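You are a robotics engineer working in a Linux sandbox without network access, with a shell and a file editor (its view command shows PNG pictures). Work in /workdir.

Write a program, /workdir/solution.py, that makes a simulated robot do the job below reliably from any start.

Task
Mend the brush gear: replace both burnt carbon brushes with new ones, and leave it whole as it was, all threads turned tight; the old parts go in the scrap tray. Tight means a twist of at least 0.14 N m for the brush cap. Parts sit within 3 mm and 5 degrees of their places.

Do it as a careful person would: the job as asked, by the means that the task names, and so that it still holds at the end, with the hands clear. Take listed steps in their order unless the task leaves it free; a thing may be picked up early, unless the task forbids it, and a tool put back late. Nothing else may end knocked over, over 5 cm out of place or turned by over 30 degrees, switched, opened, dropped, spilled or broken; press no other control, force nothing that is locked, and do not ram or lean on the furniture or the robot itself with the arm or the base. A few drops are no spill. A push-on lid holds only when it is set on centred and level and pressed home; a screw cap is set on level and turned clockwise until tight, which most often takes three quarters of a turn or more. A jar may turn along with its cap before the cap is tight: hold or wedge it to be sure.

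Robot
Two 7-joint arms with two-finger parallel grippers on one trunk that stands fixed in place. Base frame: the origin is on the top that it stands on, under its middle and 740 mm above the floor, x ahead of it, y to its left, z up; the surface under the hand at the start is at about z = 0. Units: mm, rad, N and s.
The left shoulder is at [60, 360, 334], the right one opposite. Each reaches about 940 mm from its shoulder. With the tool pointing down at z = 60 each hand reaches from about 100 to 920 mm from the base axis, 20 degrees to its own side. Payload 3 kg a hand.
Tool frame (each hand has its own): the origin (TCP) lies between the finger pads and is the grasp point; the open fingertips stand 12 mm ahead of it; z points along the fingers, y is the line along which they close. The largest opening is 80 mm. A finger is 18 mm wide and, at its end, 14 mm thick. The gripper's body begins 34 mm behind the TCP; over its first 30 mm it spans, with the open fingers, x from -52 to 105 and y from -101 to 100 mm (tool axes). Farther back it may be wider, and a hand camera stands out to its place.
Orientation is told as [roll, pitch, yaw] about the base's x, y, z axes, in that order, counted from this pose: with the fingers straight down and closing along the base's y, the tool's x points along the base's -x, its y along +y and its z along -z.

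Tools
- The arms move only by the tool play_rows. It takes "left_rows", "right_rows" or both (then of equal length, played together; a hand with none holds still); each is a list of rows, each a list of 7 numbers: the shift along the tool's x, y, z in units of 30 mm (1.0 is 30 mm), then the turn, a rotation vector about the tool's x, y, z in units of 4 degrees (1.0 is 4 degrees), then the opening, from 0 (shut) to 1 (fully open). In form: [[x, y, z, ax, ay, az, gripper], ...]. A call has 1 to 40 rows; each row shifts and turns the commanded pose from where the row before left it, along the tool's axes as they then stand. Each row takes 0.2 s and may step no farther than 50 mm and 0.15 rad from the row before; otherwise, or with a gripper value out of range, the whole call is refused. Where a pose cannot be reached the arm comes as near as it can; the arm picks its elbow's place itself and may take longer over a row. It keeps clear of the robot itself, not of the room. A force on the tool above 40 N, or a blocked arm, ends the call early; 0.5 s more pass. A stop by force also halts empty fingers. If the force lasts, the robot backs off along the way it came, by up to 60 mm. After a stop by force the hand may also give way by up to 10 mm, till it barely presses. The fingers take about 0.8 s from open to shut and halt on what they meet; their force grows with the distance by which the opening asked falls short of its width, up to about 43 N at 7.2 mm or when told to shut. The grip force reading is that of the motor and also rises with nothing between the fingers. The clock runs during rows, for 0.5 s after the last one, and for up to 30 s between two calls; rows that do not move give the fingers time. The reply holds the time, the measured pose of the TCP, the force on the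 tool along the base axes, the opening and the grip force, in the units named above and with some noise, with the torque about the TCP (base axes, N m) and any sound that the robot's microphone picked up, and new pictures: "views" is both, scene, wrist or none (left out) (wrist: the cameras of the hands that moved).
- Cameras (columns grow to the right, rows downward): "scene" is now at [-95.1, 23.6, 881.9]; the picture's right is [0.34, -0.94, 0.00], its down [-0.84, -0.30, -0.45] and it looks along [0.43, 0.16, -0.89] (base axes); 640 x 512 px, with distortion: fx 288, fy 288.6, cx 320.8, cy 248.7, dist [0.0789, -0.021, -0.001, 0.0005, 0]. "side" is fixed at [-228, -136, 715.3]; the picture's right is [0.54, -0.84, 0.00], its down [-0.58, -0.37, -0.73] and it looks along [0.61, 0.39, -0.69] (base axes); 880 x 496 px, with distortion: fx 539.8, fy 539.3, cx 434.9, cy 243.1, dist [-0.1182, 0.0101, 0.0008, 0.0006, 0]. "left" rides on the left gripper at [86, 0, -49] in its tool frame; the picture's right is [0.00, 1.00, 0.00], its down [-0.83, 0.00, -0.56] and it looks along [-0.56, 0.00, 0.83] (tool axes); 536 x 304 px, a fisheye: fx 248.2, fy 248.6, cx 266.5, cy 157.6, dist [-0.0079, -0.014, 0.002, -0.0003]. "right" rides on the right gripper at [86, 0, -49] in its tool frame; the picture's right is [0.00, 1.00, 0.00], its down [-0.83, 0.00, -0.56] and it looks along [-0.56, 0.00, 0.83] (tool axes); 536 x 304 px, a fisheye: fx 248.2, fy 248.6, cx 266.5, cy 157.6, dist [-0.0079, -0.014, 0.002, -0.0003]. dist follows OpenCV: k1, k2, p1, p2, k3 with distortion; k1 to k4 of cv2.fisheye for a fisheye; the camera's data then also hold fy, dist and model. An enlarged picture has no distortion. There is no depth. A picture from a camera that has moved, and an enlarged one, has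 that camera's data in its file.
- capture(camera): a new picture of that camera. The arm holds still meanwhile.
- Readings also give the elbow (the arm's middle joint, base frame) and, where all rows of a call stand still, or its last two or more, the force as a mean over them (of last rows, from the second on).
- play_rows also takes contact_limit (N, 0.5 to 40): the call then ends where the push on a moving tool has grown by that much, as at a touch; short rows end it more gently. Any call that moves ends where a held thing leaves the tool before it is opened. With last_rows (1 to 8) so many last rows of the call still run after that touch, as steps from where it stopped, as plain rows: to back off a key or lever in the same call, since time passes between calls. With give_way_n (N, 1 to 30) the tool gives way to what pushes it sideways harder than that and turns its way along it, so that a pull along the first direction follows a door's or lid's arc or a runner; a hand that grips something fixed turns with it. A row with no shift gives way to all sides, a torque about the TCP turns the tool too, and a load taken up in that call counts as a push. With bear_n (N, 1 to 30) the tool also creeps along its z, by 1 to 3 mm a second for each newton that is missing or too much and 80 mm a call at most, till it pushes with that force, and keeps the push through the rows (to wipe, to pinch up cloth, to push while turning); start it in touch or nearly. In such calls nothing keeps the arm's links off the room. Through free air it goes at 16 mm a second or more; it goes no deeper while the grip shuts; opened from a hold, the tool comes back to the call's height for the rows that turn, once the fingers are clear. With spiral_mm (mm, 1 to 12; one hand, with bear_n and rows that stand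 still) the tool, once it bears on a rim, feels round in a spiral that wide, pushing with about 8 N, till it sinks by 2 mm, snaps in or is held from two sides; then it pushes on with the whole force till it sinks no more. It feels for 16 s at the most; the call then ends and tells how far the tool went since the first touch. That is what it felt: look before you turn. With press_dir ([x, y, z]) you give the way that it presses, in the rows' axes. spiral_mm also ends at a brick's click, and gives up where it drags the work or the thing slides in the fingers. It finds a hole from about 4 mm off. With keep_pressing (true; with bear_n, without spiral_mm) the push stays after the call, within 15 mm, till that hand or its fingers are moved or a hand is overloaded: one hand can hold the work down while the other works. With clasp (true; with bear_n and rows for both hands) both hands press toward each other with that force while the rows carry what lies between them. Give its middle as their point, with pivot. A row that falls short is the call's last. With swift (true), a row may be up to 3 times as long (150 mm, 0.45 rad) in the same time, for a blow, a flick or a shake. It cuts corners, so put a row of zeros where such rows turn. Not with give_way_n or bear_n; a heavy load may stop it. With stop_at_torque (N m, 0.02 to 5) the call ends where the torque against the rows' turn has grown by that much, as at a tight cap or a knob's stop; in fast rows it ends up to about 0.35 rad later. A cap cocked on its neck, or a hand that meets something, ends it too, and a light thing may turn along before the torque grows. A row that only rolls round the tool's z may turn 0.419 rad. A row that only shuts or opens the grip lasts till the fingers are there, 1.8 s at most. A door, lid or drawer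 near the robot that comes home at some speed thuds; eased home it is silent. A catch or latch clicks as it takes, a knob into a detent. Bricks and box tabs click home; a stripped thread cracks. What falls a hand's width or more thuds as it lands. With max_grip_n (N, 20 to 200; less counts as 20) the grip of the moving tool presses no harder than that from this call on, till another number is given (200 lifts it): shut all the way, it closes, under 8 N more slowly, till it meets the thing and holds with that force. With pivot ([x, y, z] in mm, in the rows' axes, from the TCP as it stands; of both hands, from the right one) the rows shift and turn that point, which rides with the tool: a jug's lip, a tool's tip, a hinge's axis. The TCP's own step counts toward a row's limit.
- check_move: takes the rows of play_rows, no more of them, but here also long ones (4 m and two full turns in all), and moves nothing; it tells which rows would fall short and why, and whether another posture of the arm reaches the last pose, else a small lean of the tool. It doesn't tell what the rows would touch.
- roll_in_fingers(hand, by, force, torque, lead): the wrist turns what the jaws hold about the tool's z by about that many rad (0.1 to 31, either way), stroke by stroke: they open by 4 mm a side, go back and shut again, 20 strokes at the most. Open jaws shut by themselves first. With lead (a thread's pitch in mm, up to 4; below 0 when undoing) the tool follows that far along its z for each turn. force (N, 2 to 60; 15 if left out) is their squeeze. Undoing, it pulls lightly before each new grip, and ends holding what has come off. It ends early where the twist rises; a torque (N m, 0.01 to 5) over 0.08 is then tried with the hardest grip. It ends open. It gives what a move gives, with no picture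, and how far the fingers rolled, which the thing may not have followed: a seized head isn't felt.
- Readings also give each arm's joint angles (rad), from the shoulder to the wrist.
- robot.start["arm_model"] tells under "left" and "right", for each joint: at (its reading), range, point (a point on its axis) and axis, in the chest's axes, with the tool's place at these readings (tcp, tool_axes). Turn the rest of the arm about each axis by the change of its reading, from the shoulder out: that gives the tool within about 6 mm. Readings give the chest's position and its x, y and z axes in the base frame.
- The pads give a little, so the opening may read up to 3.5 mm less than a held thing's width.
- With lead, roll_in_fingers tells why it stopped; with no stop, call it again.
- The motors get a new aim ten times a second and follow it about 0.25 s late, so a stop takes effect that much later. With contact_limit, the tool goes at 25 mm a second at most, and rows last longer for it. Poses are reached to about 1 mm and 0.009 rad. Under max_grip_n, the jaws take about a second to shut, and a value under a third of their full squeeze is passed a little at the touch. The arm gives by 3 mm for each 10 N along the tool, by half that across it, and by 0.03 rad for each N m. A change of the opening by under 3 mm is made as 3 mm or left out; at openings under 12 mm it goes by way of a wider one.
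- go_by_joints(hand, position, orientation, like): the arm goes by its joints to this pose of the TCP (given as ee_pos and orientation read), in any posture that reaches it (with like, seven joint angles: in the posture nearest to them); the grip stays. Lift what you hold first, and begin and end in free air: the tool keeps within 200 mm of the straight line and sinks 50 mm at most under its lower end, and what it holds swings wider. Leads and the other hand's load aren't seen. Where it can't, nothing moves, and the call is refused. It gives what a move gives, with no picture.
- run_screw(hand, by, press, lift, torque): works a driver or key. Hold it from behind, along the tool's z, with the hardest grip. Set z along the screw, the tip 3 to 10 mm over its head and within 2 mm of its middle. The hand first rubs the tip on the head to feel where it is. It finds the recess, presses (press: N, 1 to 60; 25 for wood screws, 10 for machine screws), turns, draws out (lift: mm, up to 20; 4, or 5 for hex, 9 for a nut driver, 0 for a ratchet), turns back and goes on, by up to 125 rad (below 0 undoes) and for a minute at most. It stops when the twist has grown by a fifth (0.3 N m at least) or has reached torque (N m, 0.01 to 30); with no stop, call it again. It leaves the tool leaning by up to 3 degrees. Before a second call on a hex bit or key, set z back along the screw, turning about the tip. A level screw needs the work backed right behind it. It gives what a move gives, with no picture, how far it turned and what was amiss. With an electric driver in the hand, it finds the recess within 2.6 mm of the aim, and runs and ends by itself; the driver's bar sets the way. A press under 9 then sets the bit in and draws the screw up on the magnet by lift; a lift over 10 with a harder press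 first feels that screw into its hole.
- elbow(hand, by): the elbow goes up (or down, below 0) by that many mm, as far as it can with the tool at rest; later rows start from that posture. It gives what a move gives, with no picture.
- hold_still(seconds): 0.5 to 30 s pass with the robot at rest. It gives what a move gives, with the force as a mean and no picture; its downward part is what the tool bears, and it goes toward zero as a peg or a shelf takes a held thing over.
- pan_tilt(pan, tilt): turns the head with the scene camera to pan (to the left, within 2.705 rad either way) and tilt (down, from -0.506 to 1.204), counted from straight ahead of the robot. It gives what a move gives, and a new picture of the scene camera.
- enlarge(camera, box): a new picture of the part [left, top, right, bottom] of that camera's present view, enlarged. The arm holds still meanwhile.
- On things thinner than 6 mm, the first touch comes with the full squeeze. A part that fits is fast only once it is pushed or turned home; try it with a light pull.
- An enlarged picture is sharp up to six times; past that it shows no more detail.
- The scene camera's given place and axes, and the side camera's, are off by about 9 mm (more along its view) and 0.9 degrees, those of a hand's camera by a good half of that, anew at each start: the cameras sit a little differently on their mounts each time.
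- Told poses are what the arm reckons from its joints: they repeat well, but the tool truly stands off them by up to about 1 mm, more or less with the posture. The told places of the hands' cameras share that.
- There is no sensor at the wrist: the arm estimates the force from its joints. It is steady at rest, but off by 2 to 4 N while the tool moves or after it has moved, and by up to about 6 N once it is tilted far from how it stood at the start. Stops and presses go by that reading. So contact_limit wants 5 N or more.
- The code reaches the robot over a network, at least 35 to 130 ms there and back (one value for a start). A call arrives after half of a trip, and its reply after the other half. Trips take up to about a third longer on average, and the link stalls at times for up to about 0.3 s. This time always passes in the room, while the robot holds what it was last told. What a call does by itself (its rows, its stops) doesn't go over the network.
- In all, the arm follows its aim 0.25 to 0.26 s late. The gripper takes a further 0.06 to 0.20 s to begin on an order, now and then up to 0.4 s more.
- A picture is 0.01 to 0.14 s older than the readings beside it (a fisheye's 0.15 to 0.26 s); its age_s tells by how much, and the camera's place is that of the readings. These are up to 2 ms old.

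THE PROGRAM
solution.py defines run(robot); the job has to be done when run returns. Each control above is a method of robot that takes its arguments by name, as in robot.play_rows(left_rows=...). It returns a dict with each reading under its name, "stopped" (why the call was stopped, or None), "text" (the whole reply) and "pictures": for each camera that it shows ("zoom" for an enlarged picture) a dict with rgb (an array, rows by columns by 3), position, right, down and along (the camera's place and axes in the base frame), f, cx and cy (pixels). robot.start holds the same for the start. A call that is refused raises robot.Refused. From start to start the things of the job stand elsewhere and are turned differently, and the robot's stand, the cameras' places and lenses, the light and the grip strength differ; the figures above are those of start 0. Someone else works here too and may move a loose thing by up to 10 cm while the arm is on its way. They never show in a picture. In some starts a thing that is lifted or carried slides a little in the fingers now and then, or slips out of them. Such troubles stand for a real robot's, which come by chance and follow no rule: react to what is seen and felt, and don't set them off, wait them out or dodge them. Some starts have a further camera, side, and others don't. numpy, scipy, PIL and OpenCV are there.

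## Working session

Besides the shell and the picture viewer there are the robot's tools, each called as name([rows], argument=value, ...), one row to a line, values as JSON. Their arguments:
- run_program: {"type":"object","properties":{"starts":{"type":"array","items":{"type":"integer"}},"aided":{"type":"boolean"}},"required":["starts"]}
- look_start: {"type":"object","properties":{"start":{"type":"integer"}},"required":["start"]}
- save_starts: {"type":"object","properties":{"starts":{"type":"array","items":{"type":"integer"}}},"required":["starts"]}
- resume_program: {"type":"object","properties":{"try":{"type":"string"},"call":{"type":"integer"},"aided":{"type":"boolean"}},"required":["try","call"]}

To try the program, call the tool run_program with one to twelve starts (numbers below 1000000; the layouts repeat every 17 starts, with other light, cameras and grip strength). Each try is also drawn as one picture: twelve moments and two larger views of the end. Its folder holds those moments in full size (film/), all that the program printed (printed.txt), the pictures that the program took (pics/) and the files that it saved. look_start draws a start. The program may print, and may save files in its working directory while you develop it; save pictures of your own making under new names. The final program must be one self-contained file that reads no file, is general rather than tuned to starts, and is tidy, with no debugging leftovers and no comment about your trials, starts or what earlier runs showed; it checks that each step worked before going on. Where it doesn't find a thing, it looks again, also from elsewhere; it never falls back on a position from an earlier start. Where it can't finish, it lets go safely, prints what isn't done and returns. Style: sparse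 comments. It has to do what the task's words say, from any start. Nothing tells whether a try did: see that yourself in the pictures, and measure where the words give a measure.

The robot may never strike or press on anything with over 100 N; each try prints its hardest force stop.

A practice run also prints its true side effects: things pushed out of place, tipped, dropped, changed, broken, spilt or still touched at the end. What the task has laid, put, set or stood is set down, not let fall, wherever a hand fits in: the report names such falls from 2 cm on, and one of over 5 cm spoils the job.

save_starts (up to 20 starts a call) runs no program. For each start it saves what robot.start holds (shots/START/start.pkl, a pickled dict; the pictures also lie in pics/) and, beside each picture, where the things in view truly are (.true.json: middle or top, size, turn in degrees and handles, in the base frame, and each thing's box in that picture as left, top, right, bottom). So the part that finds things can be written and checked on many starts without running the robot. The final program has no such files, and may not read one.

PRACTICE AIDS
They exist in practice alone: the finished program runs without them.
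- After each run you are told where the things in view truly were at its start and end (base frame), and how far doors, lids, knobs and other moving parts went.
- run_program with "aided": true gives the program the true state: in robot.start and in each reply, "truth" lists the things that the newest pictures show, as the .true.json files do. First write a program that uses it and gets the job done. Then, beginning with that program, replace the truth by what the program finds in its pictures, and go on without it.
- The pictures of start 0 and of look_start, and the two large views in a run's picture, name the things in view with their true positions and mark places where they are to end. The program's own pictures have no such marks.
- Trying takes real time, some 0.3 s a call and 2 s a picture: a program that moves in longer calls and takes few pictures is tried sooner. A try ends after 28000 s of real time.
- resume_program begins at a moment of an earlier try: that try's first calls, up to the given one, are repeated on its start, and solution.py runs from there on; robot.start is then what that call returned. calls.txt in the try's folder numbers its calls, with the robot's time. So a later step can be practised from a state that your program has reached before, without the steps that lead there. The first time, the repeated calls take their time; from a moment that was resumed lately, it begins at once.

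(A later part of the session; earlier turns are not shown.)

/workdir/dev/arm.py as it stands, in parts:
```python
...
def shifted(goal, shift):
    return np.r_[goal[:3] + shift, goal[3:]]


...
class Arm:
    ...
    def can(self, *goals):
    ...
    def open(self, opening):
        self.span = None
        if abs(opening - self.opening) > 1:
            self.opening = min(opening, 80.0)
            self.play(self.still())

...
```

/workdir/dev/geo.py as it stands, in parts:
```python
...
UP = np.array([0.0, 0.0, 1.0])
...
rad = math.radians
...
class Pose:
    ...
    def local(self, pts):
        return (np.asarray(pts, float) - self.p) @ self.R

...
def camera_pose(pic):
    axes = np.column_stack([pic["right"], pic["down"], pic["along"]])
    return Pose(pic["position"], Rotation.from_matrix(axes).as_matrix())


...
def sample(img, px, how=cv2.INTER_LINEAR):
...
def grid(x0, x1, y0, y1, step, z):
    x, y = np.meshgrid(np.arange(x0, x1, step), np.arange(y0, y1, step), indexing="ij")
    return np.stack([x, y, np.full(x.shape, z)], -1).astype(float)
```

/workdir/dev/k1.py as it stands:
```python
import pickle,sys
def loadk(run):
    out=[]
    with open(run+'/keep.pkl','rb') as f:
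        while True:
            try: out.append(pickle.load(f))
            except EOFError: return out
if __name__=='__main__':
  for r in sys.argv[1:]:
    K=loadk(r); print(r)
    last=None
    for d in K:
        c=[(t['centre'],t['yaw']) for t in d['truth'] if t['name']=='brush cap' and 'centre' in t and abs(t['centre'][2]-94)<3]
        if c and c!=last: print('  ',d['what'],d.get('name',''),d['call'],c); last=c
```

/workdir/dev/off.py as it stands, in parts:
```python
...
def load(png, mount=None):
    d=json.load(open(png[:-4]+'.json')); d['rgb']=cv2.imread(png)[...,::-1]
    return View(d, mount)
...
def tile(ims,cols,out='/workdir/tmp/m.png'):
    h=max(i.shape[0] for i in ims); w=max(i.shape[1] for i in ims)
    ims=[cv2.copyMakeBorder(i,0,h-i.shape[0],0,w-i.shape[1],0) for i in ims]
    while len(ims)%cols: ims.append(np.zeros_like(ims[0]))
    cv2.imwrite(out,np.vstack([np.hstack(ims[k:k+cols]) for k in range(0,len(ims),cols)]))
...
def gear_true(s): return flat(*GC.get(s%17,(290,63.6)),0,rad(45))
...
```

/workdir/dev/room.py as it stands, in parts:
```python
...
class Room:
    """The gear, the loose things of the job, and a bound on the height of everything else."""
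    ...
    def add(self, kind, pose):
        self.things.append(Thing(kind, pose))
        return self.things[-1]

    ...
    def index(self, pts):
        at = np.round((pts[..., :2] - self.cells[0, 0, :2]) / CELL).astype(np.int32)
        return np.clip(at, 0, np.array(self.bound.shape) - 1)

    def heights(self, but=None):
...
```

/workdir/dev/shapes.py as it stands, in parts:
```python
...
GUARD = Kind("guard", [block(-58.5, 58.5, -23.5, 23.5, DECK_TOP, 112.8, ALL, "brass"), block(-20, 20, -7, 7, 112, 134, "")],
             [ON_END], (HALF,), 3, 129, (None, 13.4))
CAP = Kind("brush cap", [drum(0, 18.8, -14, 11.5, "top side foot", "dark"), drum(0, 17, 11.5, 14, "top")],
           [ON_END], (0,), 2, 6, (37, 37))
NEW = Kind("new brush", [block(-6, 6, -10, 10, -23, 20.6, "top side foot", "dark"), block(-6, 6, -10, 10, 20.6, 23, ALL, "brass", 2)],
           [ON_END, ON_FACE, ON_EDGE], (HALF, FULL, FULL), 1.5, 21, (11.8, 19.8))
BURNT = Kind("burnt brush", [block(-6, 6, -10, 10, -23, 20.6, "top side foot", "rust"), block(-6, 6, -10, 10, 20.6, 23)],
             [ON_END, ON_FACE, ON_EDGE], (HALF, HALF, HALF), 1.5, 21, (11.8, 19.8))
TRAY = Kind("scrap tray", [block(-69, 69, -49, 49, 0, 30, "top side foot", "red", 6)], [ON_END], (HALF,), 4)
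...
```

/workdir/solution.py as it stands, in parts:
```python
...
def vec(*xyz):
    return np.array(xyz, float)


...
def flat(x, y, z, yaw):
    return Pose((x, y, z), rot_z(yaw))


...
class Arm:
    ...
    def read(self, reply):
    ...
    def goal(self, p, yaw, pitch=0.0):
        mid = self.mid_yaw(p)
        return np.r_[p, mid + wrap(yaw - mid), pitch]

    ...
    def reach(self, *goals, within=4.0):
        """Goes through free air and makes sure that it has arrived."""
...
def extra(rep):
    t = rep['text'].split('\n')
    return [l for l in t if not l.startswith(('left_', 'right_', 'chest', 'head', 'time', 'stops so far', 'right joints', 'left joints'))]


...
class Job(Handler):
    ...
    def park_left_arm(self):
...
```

```bash
cd /workdir && for s in 12 14 15 16 24 28; do echo "=== $s"; grep -v '^  t' runs/016_start$s/log.txt | grep -v '^ ' | grep -E 'GRIP|LOST|FOUND|Trouble|GLANCE' | sed 's/z\[  0.   0. 100.\]//g' | cut -c1-190 | tail -12; done
```

```text
=== 12
GLANCE 31 new brush [404.5 158.1   6. ] yaw49.2 z[65. 76.  0.] -> [404.7 159.    6. ] yaw48.6 z[66. 75.  0.] 0.66 TRUE [406.0, 158.0, 6.0] yaw85.0 tilt90
GRIP 41 guard [  0.2   0.  128.9] -> [-0.5  0.9  0.6] 0.1 0.95 or [0.1 0.7 1.6] 0.5 0.86 [189.1 161.3 -52.9] yaw44.7 z[  0.  -0. 100.] TRUE [190.0, 160.0, 52.0] yaw-135.0 tilt0
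GRIP 77 brush cap [-0.6  0.   5.6] -> [-0.1 -0.2 -0.3] 0.0 0.50 or [-1.5 -0.5  0.5] -1.5 0.80 [ 69.8 115.1  35.8] yaw-45.3 z[ -0.  -0. 100.] TRUE [69.0, 114.0, 37.0] yaw135.0 tilt0
GRIP 111 brush cap [0.  0.  6.3] -> [-0.1 -0.  -0.4] -0.0 0.41 or [-3.1 -0.1  1.7] -5.8 0.74 [220.4 280.   36.6] yaw-90.1 z[ -0.   0. 100.] TRUE [220.0, 280.0, 37.0] yaw-180.0 tilt0
GLANCE 124 scrap tray [485.1 214.9   0. ] yaw34.3  -> [483.4 215.4   0. ] yaw34.2  0.55 TRUE [484.0, 214.0, 15.0] yaw-146.0 tilt0
GRIP 127 burnt brush [-0.3 -0.  21. ] -> [-0.1 -0.1  0.2] -0.0 0.76 or [ 0.1 -0.1  0.6] -2.0 0.94 [463.7 200.   48.7] yaw44.9 z[ -0.  -0. 100.] TRUE [464.0, 199.0, 49.0] yaw-135.0 tilt1
GLANCE 140 scrap tray [485.1 214.9   0. ] yaw34.3  -> [481.4 217.9   0. ] yaw30.5  0.39 TRUE [484.0, 214.0, 15.0] yaw-146.0 tilt0
GRIP 143 burnt brush [-0.5  0.  20.7] -> [ 0.3 -0.1  0.1] 0.0 0.67 or [ 0.8 -0.2  0.3] -2.1 0.93 [507.1 229.5  49.1] yaw44.8 z[ -0.   0. 100.] TRUE [508.0, 228.0, 50.0] yaw-135.0 tilt1
GLANCE 150 new brush [295.3 249.   23. ] yaw-15.3  -> [297.  249.4  23. ] yaw165.9  0.60 TRUE [296.0, 248.0, 23.0] yaw165.0 tilt0
GRIP 157 new brush [-1.1 -0.  20.8] -> [0.1 0.1 0. ] -0.0 0.60 or [-1.   0.   0.4] -0.9 0.72 [314.4  89.8 135.2] yaw45.2 z[ -0.   0. 100.] TRUE [315.0, 91.0, 135.0] yaw46.0 tilt0
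<run_path>.Trouble: the hand cannot get at a new brush
=== 14
GRIP 38 guard [  1.   -0.  128.7] -> [-0.6  0.4 -0.5] 0.0 0.67 or [-1.   0.9  1.3] 0.2 0.99 [220.2 191.3 -52.2] yaw89.9  TRUE [221.0, 192.0, 51.0] yaw-90.0 tilt0
GRIP 66 brush cap [ 0.6 -0.   5.7] -> [-0.1  0.  -0.4] -0.0 0.26 or [-3.6  0.2  1.8] -5.5 0.65 [99.9 85.8 36.4] yaw-135.0 z[  0.  -0. 100.] TRUE [100.0, 86.0, 37.0] yaw136.0 tilt0
GRIP 102 brush cap [ 0.  -0.   6.1] -> [-0.3 -0.2 -0.9] -0.0 0.50 or [-2.5 -0.3 -0.1] 0.6 0.98 [265.7 309.8  37.3] yaw-44.9 z[  1.  -0. 100.] TRUE [266.0, 309.0, 37.0] yaw-135.0 tilt0
GLANCE 115 scrap tray [494.1 240.7   0. ] yaw52.3  -> [489.7 244.3   0. ] yaw48.3  0.40 TRUE [495.0, 240.0, 15.0] yaw-128.0 tilt0
GRIP 118 burnt brush [-0.6  0.  21.5] -> [ 0.   0.5 -0.2] 0.0 0.54 or [0.1 0.5 0.7] -2.1 0.59 [477.  219.8  48.9] yaw45.0 z[ -0.  -0. 100.] TRUE [478.0, 219.0, 49.0] yaw-135.0 tilt1
GLANCE 131 scrap tray [494.1 240.7   0. ] yaw52.3  -> [488.4 244.9   0. ] yaw52.1  0.52 TRUE [495.0, 240.0, 15.0] yaw-128.0 tilt0
GRIP 134 burnt brush [ 0.2  0.  21.5] -> [ 0.  -0.   0.1] 0.0 0.15 or [-0.1  0.7  0.9] -1.9 0.67 [509.8 260.5  48.9] yaw45.0 z[ -0.  -0. 100.] TRUE [511.0, 260.0, 49.0] yaw-135.0 tilt0
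GLANCE 141 new brush [163.3 131.1  23. ] yaw93.1  -> [163.9 131.1  23. ] yaw94.3  0.74 TRUE [164.0, 131.0, 23.0] yaw95.0 tilt0
GRIP 148 new brush [-0.2 -0.  21.2] -> [0.  0.6 0.5] -0.0 0.82 or [-1.2  0.5  1.1] -0.3 0.89 [313.   87.6 134.8] yaw45.2 z[ -0.  -0. 100.] TRUE [314.0, 88.0, 136.0] yaw45.0 tilt1
<run_path>.Trouble: the hand cannot get at a new brush
=== 15
GRIP 38 guard [  0.4   0.  128.8] -> [-0.1 -0.2  1. ] -0.0 0.91 or [-0.1 -0.3  2. ] 0.1 0.92 [190.9 159.4 -53.2] yaw45.0 z[ -0.   0. 100.] TRUE [189.0, 159.0, 52.0] yaw-135.0 tilt0
GRIP 68 brush cap [-0.4  0.   5.8] -> [0.7 0.4 0.1] -0.0 0.98 or [ 1.3  0.4 -0.3] 1.3 1.00 [ 70.4 116.3  36.1] yaw-45.0 z[ -0.   0. 100.] TRUE [70.0, 116.0, 38.0] yaw-133.0 tilt0
GRIP 104 brush cap [0.5 0.  5.8] -> [ 0.   0.1 -0. ] -0.0 0.62 or [ 1.3  0.5 -0.6] 0.3 0.96 [280.9 324.9  35.5] yaw-45.1 z[ -0.   0. 100.] TRUE [281.0, 326.0, 37.0] yaw-134.0 tilt0
GLANCE 117 scrap tray [493.1 195.4   0. ] yaw33.2  -> [489.2 200.9   0. ] yaw30.5  0.47 TRUE [490.0, 194.0, 15.0] yaw-147.0 tilt0
GRIP 120 burnt brush [-0.2 -0.  20. ] -> [-0.1 -0.  -0.1] -0.0 0.13 or [-0.4 -0.5  0.9] -2.2 0.59 [471.2 182.5  50.3] yaw45.3 z[ -0.  -0. 100.] TRUE [471.0, 183.0, 50.0] yaw-135.0 tilt1
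GLANCE 133 scrap tray [493.1 195.4   0. ] yaw33.2  -> [492.4 194.8   0. ] yaw33.0  0.43 TRUE [490.0, 194.0, 15.0] yaw-147.0 tilt0
GRIP 136 burnt brush [-0.  -0.  20.2] -> [-0.1 -0.6  0. ] -0.0 0.72 or [-0.3 -0.5  0.9] -2.1 0.70 [514.8 210.1  48.2] yaw45.3 z[ -0.  -0. 100.] TRUE [514.0, 210.0, 48.0] yaw-135.0 tilt0
GLANCE 143 new brush [242.6 256.3  23. ] yaw1.3  -> [242.  255.5  23. ] yaw2.2  0.73 TRUE [241.0, 256.0, 23.0] yaw0.0 tilt0
GRIP 150 new brush [ 0.3  0.  21.8] -> [ 0.1 -0.   0.7] 0.0 0.34 or [-3.8 -0.5  5.3] -1.4 0.49 [315.9  88.9 135.3] yaw45.1 z[ -0.   0. 100.] TRUE [315.0, 89.0, 136.0] yaw45.0 tilt0
<run_path>.Trouble: the hand cannot get at a new brush
=== 16
GRIP 38 guard [ -0.2   0.  129.4] -> [0.  0.5 0.6] 0.1 0.96 or [0.6 0.5 0.9] 0.4 0.97 [219.2 190.8 -52.8] yaw44.9 z[  0.  -0. 100.] TRUE [221.0, 191.0, 52.0] yaw-135.0 tilt0
GRIP 72 brush cap [ 0.1 -0.   5.8] -> [-0.2 -0.2 -0.4] 0.0 0.45 or [-1.5 -0.7 -0. ] 0.3 1.00 [ 69.  114.3  35.9] yaw-44.7 z[  0.  -0. 100.] TRUE [69.0, 114.0, 36.0] yaw-133.0 tilt1
GRIP 112 brush cap [ 0.3 -0.   5.7] -> [-0.1 -0.2 -0. ] 0.0 0.41 or [-2.5 -0.3  1.2] -2.1 0.68 [265.5 310.1  36.8] yaw-44.7 z[ -0.  -0. 100.] TRUE [265.0, 310.0, 37.0] yaw-134.0 tilt0
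GLANCE 125 scrap tray [485.7 161.4   0. ] yaw51.1  -> [482.3 166.9   0. ] yaw47.4  0.43 TRUE [487.0, 162.0, 15.0] yaw-129.0 tilt0
GRIP 128 burnt brush [-0.2  0.  20.8] -> [0.2 0.4 0.4] 0.0 0.60 or [1.7 0.3 0.4] 0.9 0.93 [469.8 140.9  48.8] yaw45.2 z[ -0.   0. 100.] TRUE [471.0, 141.0, 46.0] yaw-135.0 tilt0
GLANCE 141 scrap tray [485.7 161.4   0. ] yaw51.1  -> [480.5 166.9   0. ] yaw50.8  0.53 TRUE [487.0, 162.0, 15.0] yaw-129.0 tilt0
GRIP 144 burnt brush [-0.1  0.  20.9] -> [ 0.   0.3 -0.1] 0.0 0.40 or [ 2.7  0.3 -1.6] -0.3 0.94 [502.1 181.9  48.6] yaw44.8 z[ -0.  -0. 100.] TRUE [503.0, 182.0, 47.0] yaw-135.0 tilt1
GLANCE 151 new brush [153.  131.1  23. ] yaw47.4  -> [152.6 130.7  23. ] yaw49.6  0.61 TRUE [154.0, 131.0, 23.0] yaw-133.0 tilt0
GRIP 158 new brush [ 0.6 -0.  21.2] -> [0.2 0.4 0.3] -0.0 0.70 or [-0.4  0.6  0.4] -0.7 1.00 [312.3  88.1 134.9] yaw44.8 z[  0.  -0. 100.] TRUE [314.0, 89.0, 135.0] yaw-135.0 tilt0
<run_path>.Trouble: the hand cannot get at a new brush
=== 24
GLANCE 119 scrap tray [457.7 143.6   0. ] yaw133.8  -> [450.  150.6   0. ] yaw134.8  0.30 TRUE [458.0, 144.0, 15.0] yaw134.0 tilt0
GRIP 122 burnt brush [ 0.1 -0.  20.1] -> [-0.  -0.3 -0.1] -0.0 0.77 or [-0.4 -0.2  1. ] -2.4 0.87 [475.3 124.9  48.2] yaw45.1 z[ -0.  -0. 100.] TRUE [475.0, 124.0, 48.0] yaw-135.0 tilt0
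GLANCE 135 scrap tray [457.7 143.6   0. ] yaw133.8  -> [457.7 143.4   0. ] yaw134.9  0.40 TRUE [458.0, 144.0, 15.0] yaw134.0 tilt0
GRIP 138 burnt brush [ 0.3 -0.  21.5] -> [ 0.1 -0.2 -0. ] 0.0 0.71 or [ 0.1 -0.1  0.6] -2.1 0.77 [439.6 163.4  49.2] yaw44.7 z[ -0.  -0. 100.] TRUE [440.0, 162.0, 49.0] yaw-135.0 tilt0
GLANCE 145 new brush [159.3 183.   23. ] yaw-8.4  -> [158.7 181.8  23. ] yaw170.4  0.69 TRUE [159.0, 182.0, 23.0] yaw-9.0 tilt0
GRIP 152 new brush [-0.1  0.  20.9] -> [0.1 0.  0.4] 0.0 0.75 or [0.8 0.  0.1] 0.5 0.94 [314.9  88.3 134.8] yaw-135.2 z[ -0.  -0. 100.] TRUE [315.0, 88.0, 135.0] yaw45.0 tilt1
GLANCE 162 new brush [529.4 238.3  23. ] yaw174.0  -> [529.  237.8  23. ] yaw171.7  0.77 TRUE [529.0, 237.0, 23.0] yaw172.0 tilt0
GRIP 169 new brush [ 0.1  0.  20.5] -> [ 0.4 -0.3  0.9] 0.0 0.97 or [-1.2 -0.2  1.6] -0.5 0.84 [266.3  39.9 134. ] yaw-135.2 z[  0.  -0. 100.] TRUE [266.0, 40.0, 135.0] yaw-135.0 tilt1
GLANCE 179 brush cap [130. 100.  14.] yaw180.0  -> [131.1  99.   14. ] yaw8.4  0.63 TRUE [131.0, 98.0, 14.0] yaw90.0 tilt0
GRIP 186 brush cap [-0.5  0.   6.5] -> [0.1 0.2 0.9] 0.0 0.54 or [1.9 0.1 0.2] 0.2 0.93 [314.4  89.4 134.8] yaw152.7 z[ -0.   0. 100.] TRUE [315.0, 90.0, 136.0] yaw-125.0 tilt0
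GLANCE 221 brush cap [ 85. 175.  14.] yaw-45.1  -> [ 84.8 175.4  14. ] yaw0.7  0.66 TRUE [85.0, 175.0, 14.0] yaw-134.0 tilt0
<run_path>.Trouble: the arm cannot get to where it is needed
=== 28
GRIP 38 guard [ -0.1   0.  128.8] -> [-0.3 -0.1  1. ] -0.0 0.89 or [ 0.8 -0.1  1.5] 0.8 0.99 [159.6 130.2 -53.7] yaw89.7  TRUE [160.0, 129.0, 51.0] yaw-90.0 tilt0
GRIP 66 brush cap [0.4 0.  4.6] -> [ 0.1 -0.6 -0.2] -0.0 1.00 or [ 0.1 -0.6 -0.2] -0.0 1.00 [250.1 250.6  36.3] yaw-44.9 z[ -0.  -0. 100.] TRUE [250.0, 249.0, 37.0] yaw-135.0 tilt0
GRIP 101 brush cap [-0.5  0.   5.9] -> [-0.1 -0.  -0.4] -0.0 0.15 or [-3.5  0.3  1.6] -7.6 0.57 [ 69.1 114.6  36.3] yaw90.2 z[  0.  -1. 100.] TRUE [69.0, 115.0, 38.0] yaw-91.0 tilt0
GLANCE 114 scrap tray [491.9 190.1   0. ] yaw63.6  -> [487.1 192.    0. ] yaw63.5  0.45 TRUE [492.0, 188.0, 15.0] yaw-117.0 tilt0
GRIP 117 burnt brush [ 0.3 -0.  20.9] -> [ 0.1 -0.   0.2] 0.0 0.17 or [-3.7 -0.1  0.5] -9.1 0.41 [480.2 166.5  48.6] yaw45.3  TRUE [481.0, 166.0, 49.0] yaw-135.0 tilt1
GLANCE 130 scrap tray [491.9 190.1   0. ] yaw63.6  -> [486.3 176.    0. ] yaw63.5  0.38 TRUE [492.0, 188.0, 15.0] yaw-117.0 tilt0
GLANCE 133 scrap tray [486.3 176.    0. ] yaw63.5  -> [486.8 192.    0. ] yaw63.5  0.40 TRUE [492.0, 188.0, 15.0] yaw-117.0 tilt0
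GLANCE 136 scrap tray [486.8 192.    0. ] yaw63.5  -> [486.1 175.8   0. ] yaw63.5  0.40 TRUE [492.0, 188.0, 15.0] yaw-117.0 tilt0
GLANCE 139 scrap tray [486.1 175.8   0. ] yaw63.5  -> [490.  191.1   0. ] yaw68.1  0.33 TRUE [492.0, 188.0, 15.0] yaw-117.0 tilt0
<run_path>.Trouble: the scrap tray does not stay in its place
```

```bash
cd /workdir && cat > dev/v2.py <<'E'
import sys; sys.path.insert(0,'/workdir/dev')
from off import *
out=[]
for s in (1,8,13,28):
    fs=sorted(glob.glob(f'/workdir/runs/016_start{s}/pics/*zoom.png'),key=lambda f:int(f.split('/')[-1].split('_')[0]))
    im=cv2.imread(fs[7]); print(im.shape, json.load(open(fs[7][:-4]+'.json'))['f'])
    h=im.shape[0]
    out.append(cv2.resize(im[int(h*.62):],None,fx=1.5,fy=1.5,interpolation=cv2.INTER_CUBIC))
tile(out,2)
E
python dev/v2.py
```

```text
(536, 536, 3) 319.3
(536, 536, 3) 319.3
(536, 536, 3) 319.3
(536, 536, 3) 319.3
```

View /workdir/tmp/m.png

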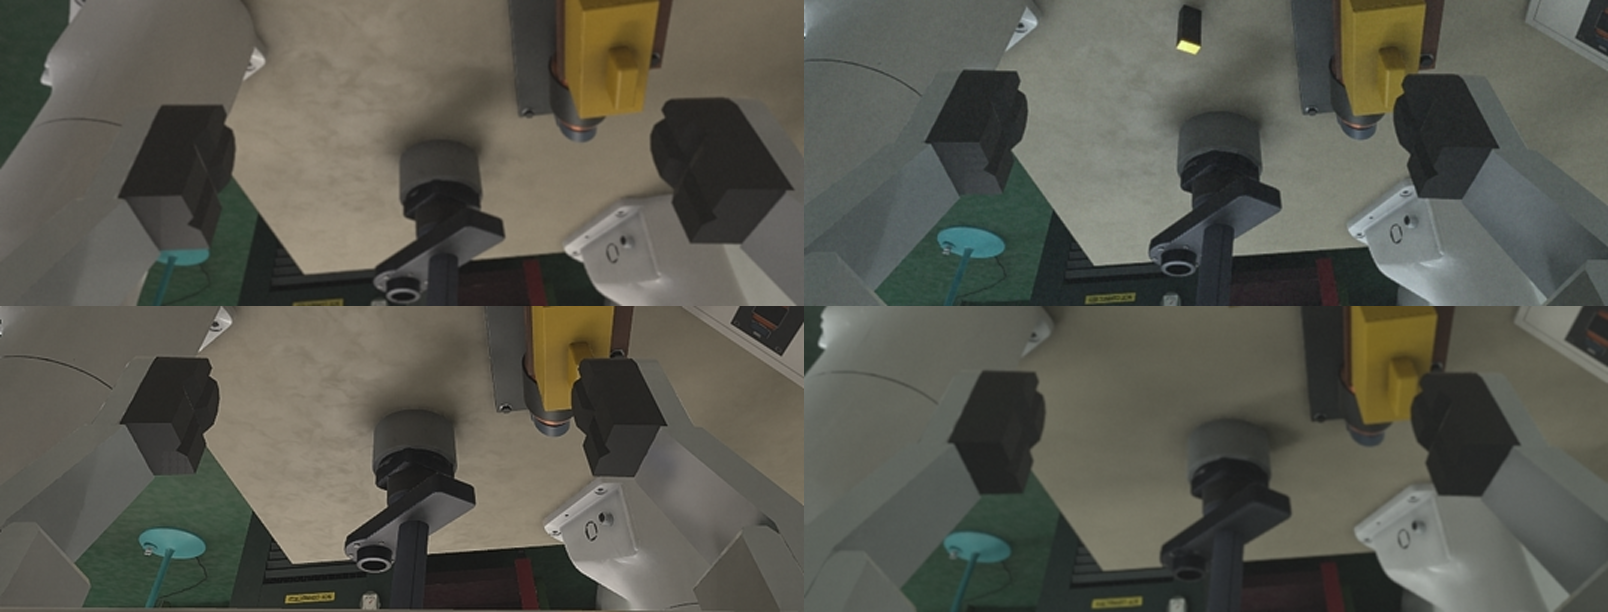

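```bash
cd /workdir && tail -12 runs/016_start1/calls.txt | cut -c1-120; grep -v '^ ' runs/016_start24/log.txt | tail -4 | cut -c1-200; grep '^  t' runs/016_start24/log.txt | tail -6 | cut -c1-420; cat > dev/e13.py <<'E'

def run(robot):
    robot.start.setdefault('arm_model', MODEL)
    arm = Arm(robot, 'right'); arm.opening = 0
    h = arm.here
    print(h, arm.joints)
    def t(name, *g):
        ok = arm.can(*g)
        print(name, ok, '' if ok else [l for l in arm.why.split('\n') if 'short' in l][0][:300])
    for dz in (30, 60, 100, 140): t(f'up{dz}', shifted(h, dz * UP))
    up = shifted(h, 90 * UP)
    for yaw in (45, 135, 148, 225):
        t(f'to{yaw}', up, np.r_[350, 124, up[2], rad(yaw), 0])
    t('keep', up, np.r_[350, 124, up[2], up[3:]])
E
python - <<'E'
import pickle,glob
d=pickle.load(open(glob.glob('/workdir/shots/*/start.pkl')[0],'rb'))
print(d.keys()); print(d['arm_model']['right'])
E
```

```text
151 222.4 s check_move
152 225.6 s play_rows
153 225.7 s enlarge
154 226.9 s play_rows
155 228.3 s play_rows
156 229.7 s play_rows
157 230.7 s play_rows
158 230.9 s check_move
159 231.0 s check_move
160 231.1 s check_move
161 231.3 s check_move
162 231.4 s check_move
GLANCE 221 brush cap [ 85. 175.  14.] yaw-45.1 z[  0.   0. 100.] -> [ 84.8 175.4  14. ] yaw0.7 z[  0.   0. 100.] 0.66 TRUE [85.0, 175.0, 14.0] yaw-134.0 tilt0
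Traceback (most recent call last):
<run_path>.Trouble: the arm cannot get to where it is needed

  t361.4 n4 p[ 84.4 175.7  19.7] y222.3 p0.0 w61.0 f[1.3 0.4 1.2] tz-0.04 
  t363.3 n2 p[ 84.7 175.3  19.8] y222.3 p0.0 w37.6 f[ 1.4 -0.2  0.8] tz0.01 {'max_grip_n': 200}
  t364.3 n2 p[ 84.9 175.1  32.1] y222.3 p0.0 w37.6 f[ 0.9 -0.3 -1.5] tz-0.03 
  t368.5 n13 p[235.4  61.7 142.2] y240.8 p0.4 w37.6 f[ 0.5  0.3 -0.8] tz0.05  the right forearm leant on something, up to 116 N hardest press of base, trunk or arm so far: 103 N stopped in row 11 (right hand): the arm was blocked (forearm on something outside)
  t370.3 n2 p[247.3  53.5 142.8] y242.2 p0.6 w37.6 f[ 0.7 -0.5 -1.4] tz0.03  the right forearm leant on something, up to 117 N hardest press of base, trunk or arm so far: 103 N stopped in row 2 (right hand): the arm was blocked (forearm on something outside)
  t372.4 n2 p[258.6  43.5 142.1] y242.9 p0.2 w37.6 f[ 1.5 -0.5 -0.5] tz-0.01  the right forearm leant on something, up to 48 N hardest press of base, trunk or arm so far: 103 N stopped in row 2 (right hand): the arm was blocked (forearm on something outside)
dict_keys(['stopped', 'text', 'time', 'left_ee_pos', 'left_orientation', 'left_force', 'left_wrist_torque', 'left_width', 'left_gripper_force', 'left_joint angles', 'left_elbow', 'right_ee_pos', 'right_orientation', 'right_force', 'right_wrist_torque', 'right_width', 'right_gripper_force', 'right_joint angles', 'right_elbow', 'chest position', 'chest axes', 'head pan, tilt', 'pictures', 'arm_model'])
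{'at': [0.93846, -0.40649, -0.50091, 2.49984, -0.22515, 1.01491, 0.59306], 'range': [[-2.86234, 2.86234], [-1.72788, 1.72788], [-2.86234, 2.86234], [0.10472, 3.03687], [-2.86234, 2.86234], [-0.57596, 3.12414], [-3.64774, 2.07694]], 'point': [[60.0, -360.0, 0.0], [60.0, -360.0, 0.0], [-13.9, -460.8, 290.3], [57.4, -430.6, 318.9], [373.3, -239.9, 184.4], [373.3, -239.9, 184.4], [446.2, -190.7, 77.3]], 'axis': [[0.0, 0.0, 1.0], [-0.8066, 0.5911, 0.0], [-0.2337, -0.3189, 0.9185], [-0.4468, 0.8742, 0.1899], [0.7041, 0.4746, -0.5281], [-0.5588, 0.8293, 0.0003], [-0.0005, 0.0, -1.0]], 'slides': [False, False, False, False, False, False, False], 'tcp': [446.2, -190.7, -22.7], 'tool_axes': [[-1.0, 0.0001, 0.0005], [0.0001, 1.0, 0.0], [-0.0005, 0.0, -1.0]]}
```

View /workdir/runs/016_start24/film.png

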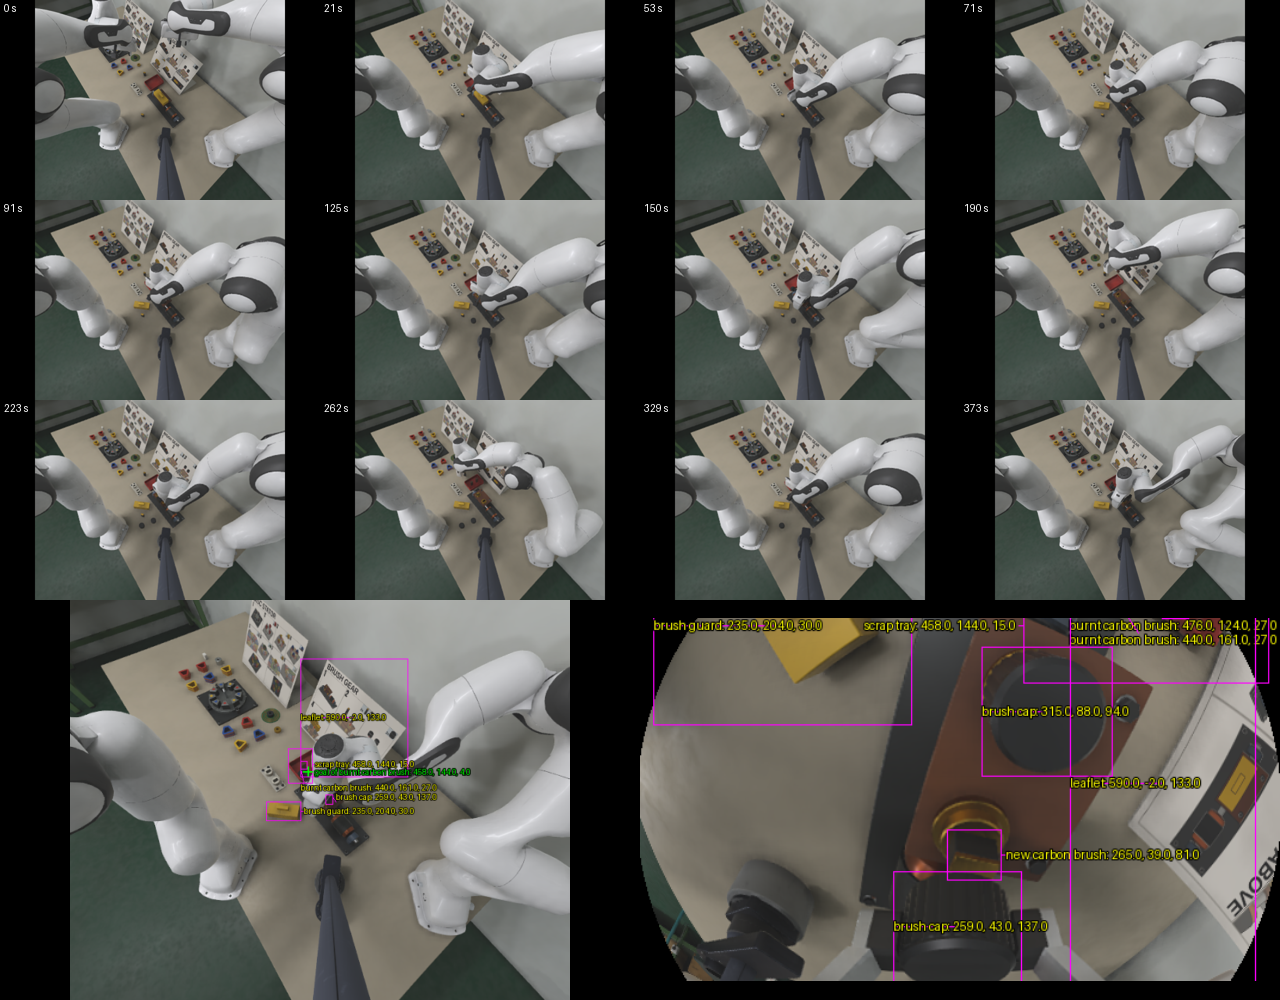

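```bash
cd /workdir && ls shots | tr '\n' ' '; cat > dev/v3.py <<'E'
import sys; sys.path.insert(0,'/workdir/dev')
from off import *
out=[]
for s in (0,1,2,3,5,7,15,16):
    png=glob.glob(f'/workdir/shots/{s}/pics/*scene.png')[0]
    d=json.load(open(png[:-4]+'.json')); im=cv2.imread(png)
    G=gear_true(s); pts=G(grid(-600,600,-500,400,3,0))
    q=camera_pose(d).local(pts).reshape(-1,3)
    K=np.array([[d['f'],0,d['cx']],[0,d.get('fy',d['f']),d['cy']],[0,0,1]])
    px=cv2.projectPoints(q,np.zeros(3),np.zeros(3),K,np.array(d['dist']))[0].reshape(*pts.shape[:2],2)
    top=sample(im,px).transpose(1,0,2)[::-1].copy()
    for v in range(-500,400,100):
        y=top.shape[0]-1-(v+500)//3; cv2.line(top,(0,y),(12,y),(0,255,255)); cv2.putText(top,str(v),(14,y+3),0,0.3,(0,255,255))
    cv2.putText(top,f'L{s}',(200,15),0,0.5,(0,255,255))
    out.append(top)
tile(out,4)
E
python dev/v3.py; python - <<'E'
import json,glob
for s in range(17):
    f=glob.glob(f'/workdir/shots/{s}/pics/*scene.true.json')
    if f:
        t=json.load(open(f[0])); t=t if isinstance(t,list) else t.get('things',t)
        print(s,[(x.get('centre'),x['size'],x['yaw'],x.get('tilt')) for x in t if 'leaflet' in x['name']])
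E
```

```text
0 1 10 11 12 13 14 15 16 2 3 4 5 6 7 8 9 0 [([568.0, -24.0, 133.0], [420.0, 193.0, 265.0], -127.0, 0)]
1 [([639.0, 59.0, 133.0], [420.0, 193.0, 265.0], -130.0, 0)]
2 [([550.0, -36.0, 133.0], [420.0, 193.0, 265.0], -120.0, 0)]
3 [([510.0, -24.0, 133.0], [420.0, 193.0, 265.0], -135.0, 0)]
4 [([596.0, 25.0, 133.0], [420.0, 193.0, 265.0], -140.0, 0)]
5 [([523.0, -34.0, 133.0], [420.0, 193.0, 265.0], -132.0, 0)]
6 [([601.0, 29.0, 133.0], [420.0, 193.0, 265.0], -143.0, 0)]
7 [([590.0, -2.0, 133.0], [420.0, 193.0, 265.0], -136.0, 0)]
8 [([559.0, -50.0, 133.0], [420.0, 193.0, 265.0], -136.0, 0)]
9 [([655.0, 48.0, 133.0], [420.0, 193.0, 265.0], -129.0, 0)]
10 [([531.0, 22.0, 133.0], [420.0, 193.0, 265.0], -136.0, 0)]
11 [([561.0, -50.0, 133.0], [420.0, 193.0, 265.0], -142.0, 0)]
12 [([561.0, -9.0, 133.0], [420.0, 193.0, 265.0], -127.0, 0)]
13 [([558.0, -40.0, 133.0], [420.0, 193.0, 265.0], -144.0, 0)]
14 [([612.0, 7.0, 133.0], [420.0, 193.0, 265.0], -143.0, 0)]
15 [([556.0, -63.0, 133.0], [420.0, 193.0, 265.0], -142.0, 0)]
16 [([539.0, -44.0, 133.0], [420.0, 193.0, 265.0], -135.0, 0)]
```

View /workdir/tmp/m.png

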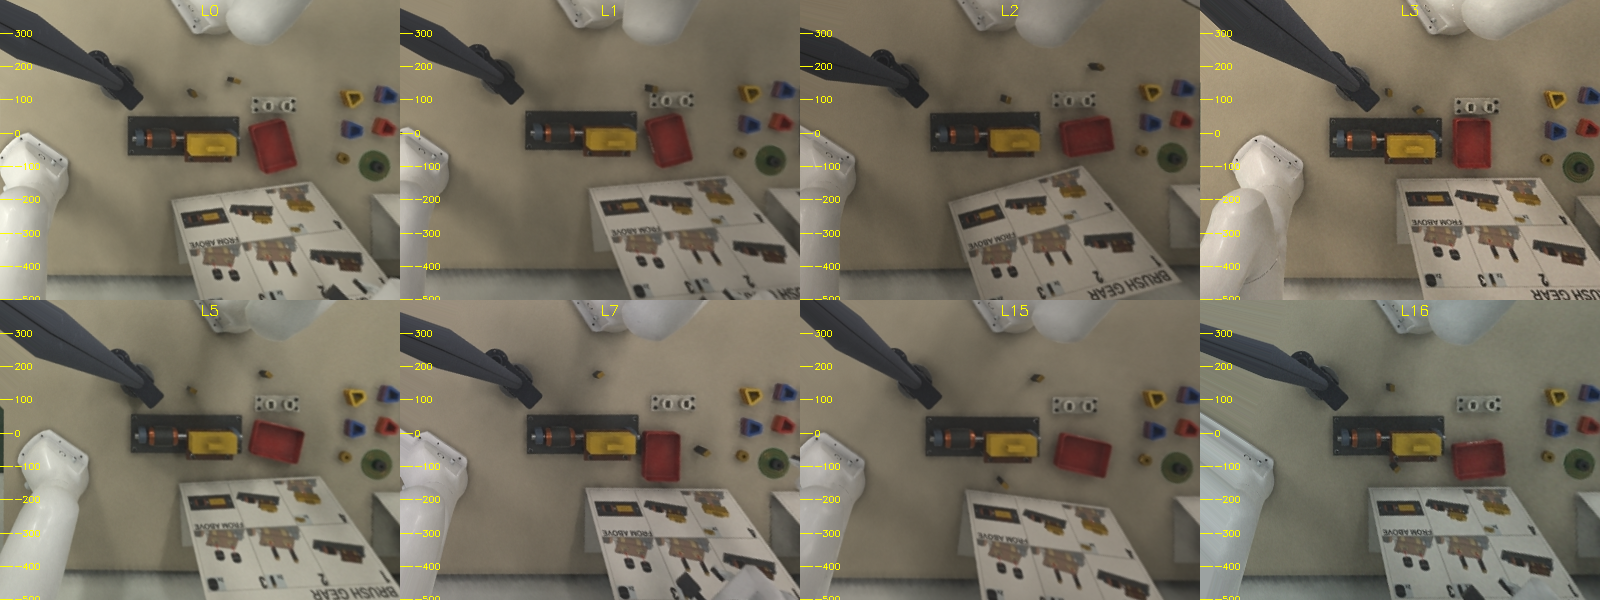

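```bash
cd /workdir && cat > dev/e13.py <<'E'

def run(robot):
    job = Job(robot); arm = job.arm
    job.park_left_arm()
    G = flat(290, 63.6, 0, rad(45))
    def show(name):
        e = vec(*arm.reply['right_elbow'])
        print(name, arm.at.p, 'elbow', e, 'v%.0f' % G.local(e)[1], np.array(arm.joints).round(2).tolist())
    def up():
        r = arm.read(robot.elbow(hand='right', by=300)); show('  up'); 
    show('start')
    arm.reach(shifted(arm.here, UP * max(0, 340 - arm.at.p[2])))
    home = arm.goal(vec(265, 39, 200), rad(100))
    arm.reach(home); show('home'); up()
    print(extra(arm.reply))
    for p in ((190, 160), (164, 131), (134, 94), (94, 56), (115, 85), (231, 426)):
        g = arm.goal(vec(*p, 70), rad(140))
        hi = shifted(g, 130 * UP)
        if not arm.can(hi, g):
            print(p, 'no', [l for l in arm.why.split('\n') if 'short' in l][0][:200]); continue
        arm.reach(hi); show('hi')
        arm.reach(g); show('low'); up()
        arm.reach(hi); show('hi'); up()
        arm.reach(arm.goal(vec(220, 150, 200), rad(100))); show('mid'); up()
        arm.reach(home); show('home')
E
cat dev/{geo,fit,shapes,coarse,calib,sight,room,arm,dbg,hand,job,e13}.py > solution.py
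```

```text
(no output)
```

run_program(starts=[0], aided=true)

```text
start 0: the program ran to its end; ended at 59 s after 43 calls; force stops 0; side effects: none; picture: runs/017_start0/film.png
truly, at the start (base frame, mm): new carbon brush middle [179.0, 134.0, 23.0], turned -106.0 degrees; new carbon brush middle [239.0, 246.0, 23.0], turned 113.0 degrees; brush guard middle [290.0, 64.0, 104.0], turned -135.0 degrees; scrap top [456.0, 192.0, 4.0], turned 151.0 degrees; leaflet middle [568.0, -24.0, 133.0], turned -127.0 degrees; yellow coil middle [523.0, 460.0, 12.0], turned -116.0 degrees; blue coil middle [590.0, 392.0, 12.0], turned -139.0 degrees; blue coil middle [590.0, 534.0, 12.0], turned -150.0 degrees; hand nut middle [633.0, 315.0, 8.0], turned -135.0 degrees; scrap tray middle [456.0, 192.0, 15.0], turned 151.0 degrees; red coil middle [654.0, 463.0, 12.0], turned -155.0 degrees; connection board middle [721.0, 368.0, 9.0], turned -135.0 degrees
truly, at the end (base frame, mm): new carbon brush middle [179.0, 134.0, 23.0], turned -106.0 degrees; new carbon brush middle [239.0, 246.0, 23.0], turned 113.0 degrees; brush guard middle [290.0, 64.0, 104.0], turned -135.0 degrees; scrap top [456.0, 192.0, 4.0], turned 151.0 degrees; scrap tray middle [456.0, 192.0, 15.0], turned 151.0 degrees; leaflet middle [568.0, -24.0, 133.0], turned -127.0 degrees
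31.2 199.7] elbow [  91.  -263.   644.1] v-90 [0.88, 0.07, 0.48, 2.37, -0.05, 0.71, -1.05]
  up [164.4 131.2 199.5] elbow [  91.  -263.   644.1] v-90 [0.88, 0.07, 0.48, 2.37, -0.05, 0.71, -1.05]
mid [219.9 149.5 200.2] elbow [ 115.  -244.9  635. ] v-94 [0.87, 0.15, 0.4, 2.26, -0.09, 0.74, -0.42]
  up [219.7 149.4 200.3] elbow [ 115.  -244.9  635. ] v-94 [0.87, 0.15, 0.4, 2.26, -0.09, 0.74, -0.42]
home [264.8  38.8 200.1] elbow [  77.1 -306.   655.9] v-111 [0.76, -0.09, 0.34, 2.55, 0.04, 0.68, -0.68]
hi [133.8  93.8 199.7] elbow [  61.8 -293.   653.8] v-91 [0.94, -0.06, 0.48, 2.52, 0.04, 0.68, -1.06]
low [134.7  94.4  70.3] elbow [ 123.7 -199.9  611.1] v-69 [1.04, 0.31, 0.32, 2.52, -0.3, 0.34, -0.82]
  up [134.6  94.3  70.1] elbow [ 123.7 -199.9  611.1] v-69 [1.04, 0.31, 0.32, 2.52, -0.3, 0.34, -0.82]
hi [133.2  94.  200.3] elbow [  62.  -294.1  653.9] v-92 [0.94, -0.06, 0.48, 2.52, 0.04, 0.68, -1.06]
  up [133.2  94.1 200.3] elbow [  62.  -294.1  653.9] v-92 [0.94, -0.06, 0.48, 2.52, 0.04, 0.68, -1.06]
mid [221.2 149.7 199.6] elbow [ 115.1 -244.9  634.9] v-94 [0.88, 0.15, 0.39, 2.26, -0.09, 0.74, -0.41]
  up [220.9 149.7 199.7] elbow [ 115.1 -244.9  634.9] v-94 [0.88, 0.15, 0.39, 2.26, -0.09, 0.74, -0.42]
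home [265.   39.3 199.8] elbow [  78.  -305.   655.9] v-111 [0.77, -0.09, 0.33, 2.55, 0.05, 0.68, -0.68]
(94, 56) no right hand would fall short: row 3 (row 3: the arm would meet the robot's body; short by 76.0 mm and 0.0 rad; another posture of the arm reaches the last pose)
hi [114.6  84.9 200. ] elbow [  52.8 -303.   655. ] v-91 [0.97, -0.09, 0.48, 2.55, 0.08, 0.67, -1.05]
low [115.1  85.1  69.6] elbow [ 117.  -202.8  615.1] v-66 [1.06, 0.29, 0.34, 2.55, -0.29, 0.33, -0.79]
  up [115.1  85.1  69.5] elbow [ 116.9 -203.   613.9] v-66 [1.06, 0.29, 0.34, 2.55, -0.29, 0.33, -0.79]
hi [115.   85.3 201.1] elbow [  52.1 -302.9  656. ] v-91 [0.96, -0.1, 0.5, 2.55, 0.08, 0.68, -1.05]
  up [114.8  85.  200.6] elbow [  52.  -303.   655.2] v-91 [0.96, -0.09, 0.5, 2.55, 0.08, 0.68, -1.05]
mid [220.8 150.  199.8] elbow [ 116.  -245.1  633.9] v-95 [0.86, 0.16, 0.4, 2.26, -0.08, 0.74, -0.42]
  up [220.6 149.9 199.9] elbow [ 116.  -245.1  633.9] v-95 [0.86, 0.16, 0.4, 2.26, -0.08, 0.74, -0.42]
home [264.8  39.3 200.2] elbow [  77.2 -304.9  655.9] v-110 [0.75, -0.09, 0.35, 2.55, 0.05, 0.67, -0.69]
(231, 426) no right hand would fall short: row 3, 4 (row 3: the arm would meet the other arm; short by 65.0 mm and 0.105 rad; no clear posture reaches the last pose from here)
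```

```bash
cd /workdir && head -22 runs/017_start0/printed.txt | cut -c1-220; python - <<'E'
import pickle,glob
d=pickle.load(open('/workdir/shots/0/start.pkl','rb'))
print(d['arm_model']['left'])
E
grep -n 'joint\|elbow' runs/016_start24/printed.txt | head
```

```text
start [572.2  19.2 319.8] elbow [ 198.  -265.9  615.1] v-168 [0.55, 0.28, 0.1, 1.73, -0.03, 1.13, 0.66]
home [264.7  39.6 199.4] elbow [  76.8 -304.   655. ] v-109 [0.73, -0.08, 0.37, 2.55, 0.05, 0.67, -0.68]
  up [264.7  39.6 199.3] elbow [  76.8 -304.   655. ] v-109 [0.73, -0.08, 0.37, 2.55, 0.05, 0.67, -0.68]
['right hand out of reach, approached as far as the arm can: row 1']
hi [190.4 159.3 199.9] elbow [ 113.8 -242.1  634.2] v-92 [0.84, 0.16, 0.49, 2.25, -0.11, 0.74, -1.04]
low [189.5 160.1  70.3] elbow [ 162.9 -174.1  581.9] v-78 [0.92, 0.46, 0.37, 2.25, -0.35, 0.48, -0.87]
  up [189.7 160.2  70.4] elbow [ 162.9 -174.1  581.9] v-78 [0.92, 0.46, 0.37, 2.25, -0.35, 0.48, -0.87]
hi [189.7 160.2 199.5] elbow [ 114.  -240.9  633.9] v-91 [0.85, 0.17, 0.48, 2.25, -0.12, 0.74, -1.03]
  up [189.8 160.2 199.5] elbow [ 114.1 -241.   633. ] v-91 [0.85, 0.17, 0.48, 2.25, -0.12, 0.74, -1.03]
mid [220.6 149.7 199.8] elbow [ 115.8 -245.   634.1] v-95 [0.86, 0.16, 0.41, 2.26, -0.09, 0.74, -0.42]
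  up [220.6 149.7 199.8] elbow [ 115.8 -245.   634.1] v-95 [0.86, 0.16, 0.41, 2.26, -0.09, 0.74, -0.42]
home [264.7  39.2 200.4] elbow [  77.  -306.   656.1] v-111 [0.75, -0.09, 0.35, 2.55, 0.05, 0.68, -0.69]
hi [163.8 130.6 200.3] elbow [  89.9 -263.   644. ] v-89 [0.88, 0.07, 0.48, 2.37, -0.04, 0.71, -1.04]
low [163.8 131.3  70. ] elbow [ 143. -184.  596.] v-71 [0.99, 0.39, 0.33, 2.37, -0.31, 0.42, -0.86]
  up [163.8 131.4  70. ] elbow [ 143. -184.  596.] v-71 [0.99, 0.39, 0.33, 2.37, -0.31, 0.42, -0.86]
hi [164.4 131.2 199.7] elbow [  91.  -263.   644.1] v-90 [0.88, 0.07, 0.48, 2.37, -0.05, 0.71, -1.05]
  up [164.4 131.2 199.5] elbow [  91.  -263.   644.1] v-90 [0.88, 0.07, 0.48, 2.37, -0.05, 0.71, -1.05]
mid [219.9 149.5 200.2] elbow [ 115.  -244.9  635. ] v-94 [0.87, 0.15, 0.4, 2.26, -0.09, 0.74, -0.42]
  up [219.7 149.4 200.3] elbow [ 115.  -244.9  635. ] v-94 [0.87, 0.15, 0.4, 2.26, -0.09, 0.74, -0.42]
home [264.8  38.8 200.1] elbow [  77.1 -306.   655.9] v-111 [0.76, -0.09, 0.34, 2.55, 0.04, 0.68, -0.68]
hi [133.8  93.8 199.7] elbow [  61.8 -293.   653.8] v-91 [0.94, -0.06, 0.48, 2.52, 0.04, 0.68, -1.06]
low [134.7  94.4  70.3] elbow [ 123.7 -199.9  611.1] v-69 [1.04, 0.31, 0.32, 2.52, -0.3, 0.34, -0.82]
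{'at': [-0.1028, -0.44017, 0.01536, 2.52305, 0.00698, 1.05854, -0.09303], 'range': [[-2.86234, 2.86234], [-1.72788, 1.72788], [-2.86234, 2.86234], [0.10472, 3.03687], [-2.86234, 2.86234], [-0.57596, 3.12414], [-3.64774, 2.07694]], 'point': [[60.0, 360.0, 0.0], [60.0, 360.0, 0.0], [-73.9, 346.2, 285.9], [0.4, 352.6, 321.1], [374.0, 386.6, 204.8], [374.0, 386.6, 204.8], [461.7, 394.8, 97.8]], 'axis': [[0.0, 0.0, -1.0], [-0.1026, 0.9947, 0.0], [0.4238, 0.0437, -0.9047], [-0.0888, 0.996, 0.0065], [-0.868, -0.0806, 0.4901], [-0.0922, 0.9957, 0.0004], [-0.0001, -0.0004, 1.0]], 'slides': [False, False, False, False, False, False, False], 'tcp': [461.7, 394.8, -2.2], 'tool_axes': [[-1.0, 0.0007, -0.0001], [0.0007, 1.0, 0.0004], [0.0001, 0.0004, -1.0]]}
```

```bash
cd /workdir && cat > dev/v4.py <<'E'
import sys; sys.path.insert(0,'/workdir/dev')
from off import *
from k1 import loadk
KINDS={k.name:k for k in (GUARD,CAP,NEW,BURNT,TRAY)}
def room_of(run, step):
    K=loadk(run); b=[d for d in K if 'bound' in d][0]; d=[d for d in K if d['what']=='step' and d['name']==step][0]
    room=Room(Pose(*d['gear']),d['tint']); room.bound=b['bound'].astype(np.float32)
    for n,p in d['things']: room.add(KINDS[n],p and Pose(*p))
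    return room
def gmap(room,k=1.0):
    h=room.heights(); pts=room.gear(grid(-300,400,-330,330,1.5/k,0)); i=room.index(pts); h=h[i[...,0],i[...,1]].T[::-1]
    img=cv2.applyColorMap((np.sqrt(np.clip(h/300,0,1))*255).astype(np.uint8),cv2.COLORMAP_TURBO); img[h==0]=255
    return img
if __name__=='__main__':
    tile([gmap(room_of(f'/workdir/runs/016_start{s}','fitting new brush 2')) for s in (12,14,15,16)],4)
E
python dev/v4.py
```

```text
(no output)
```

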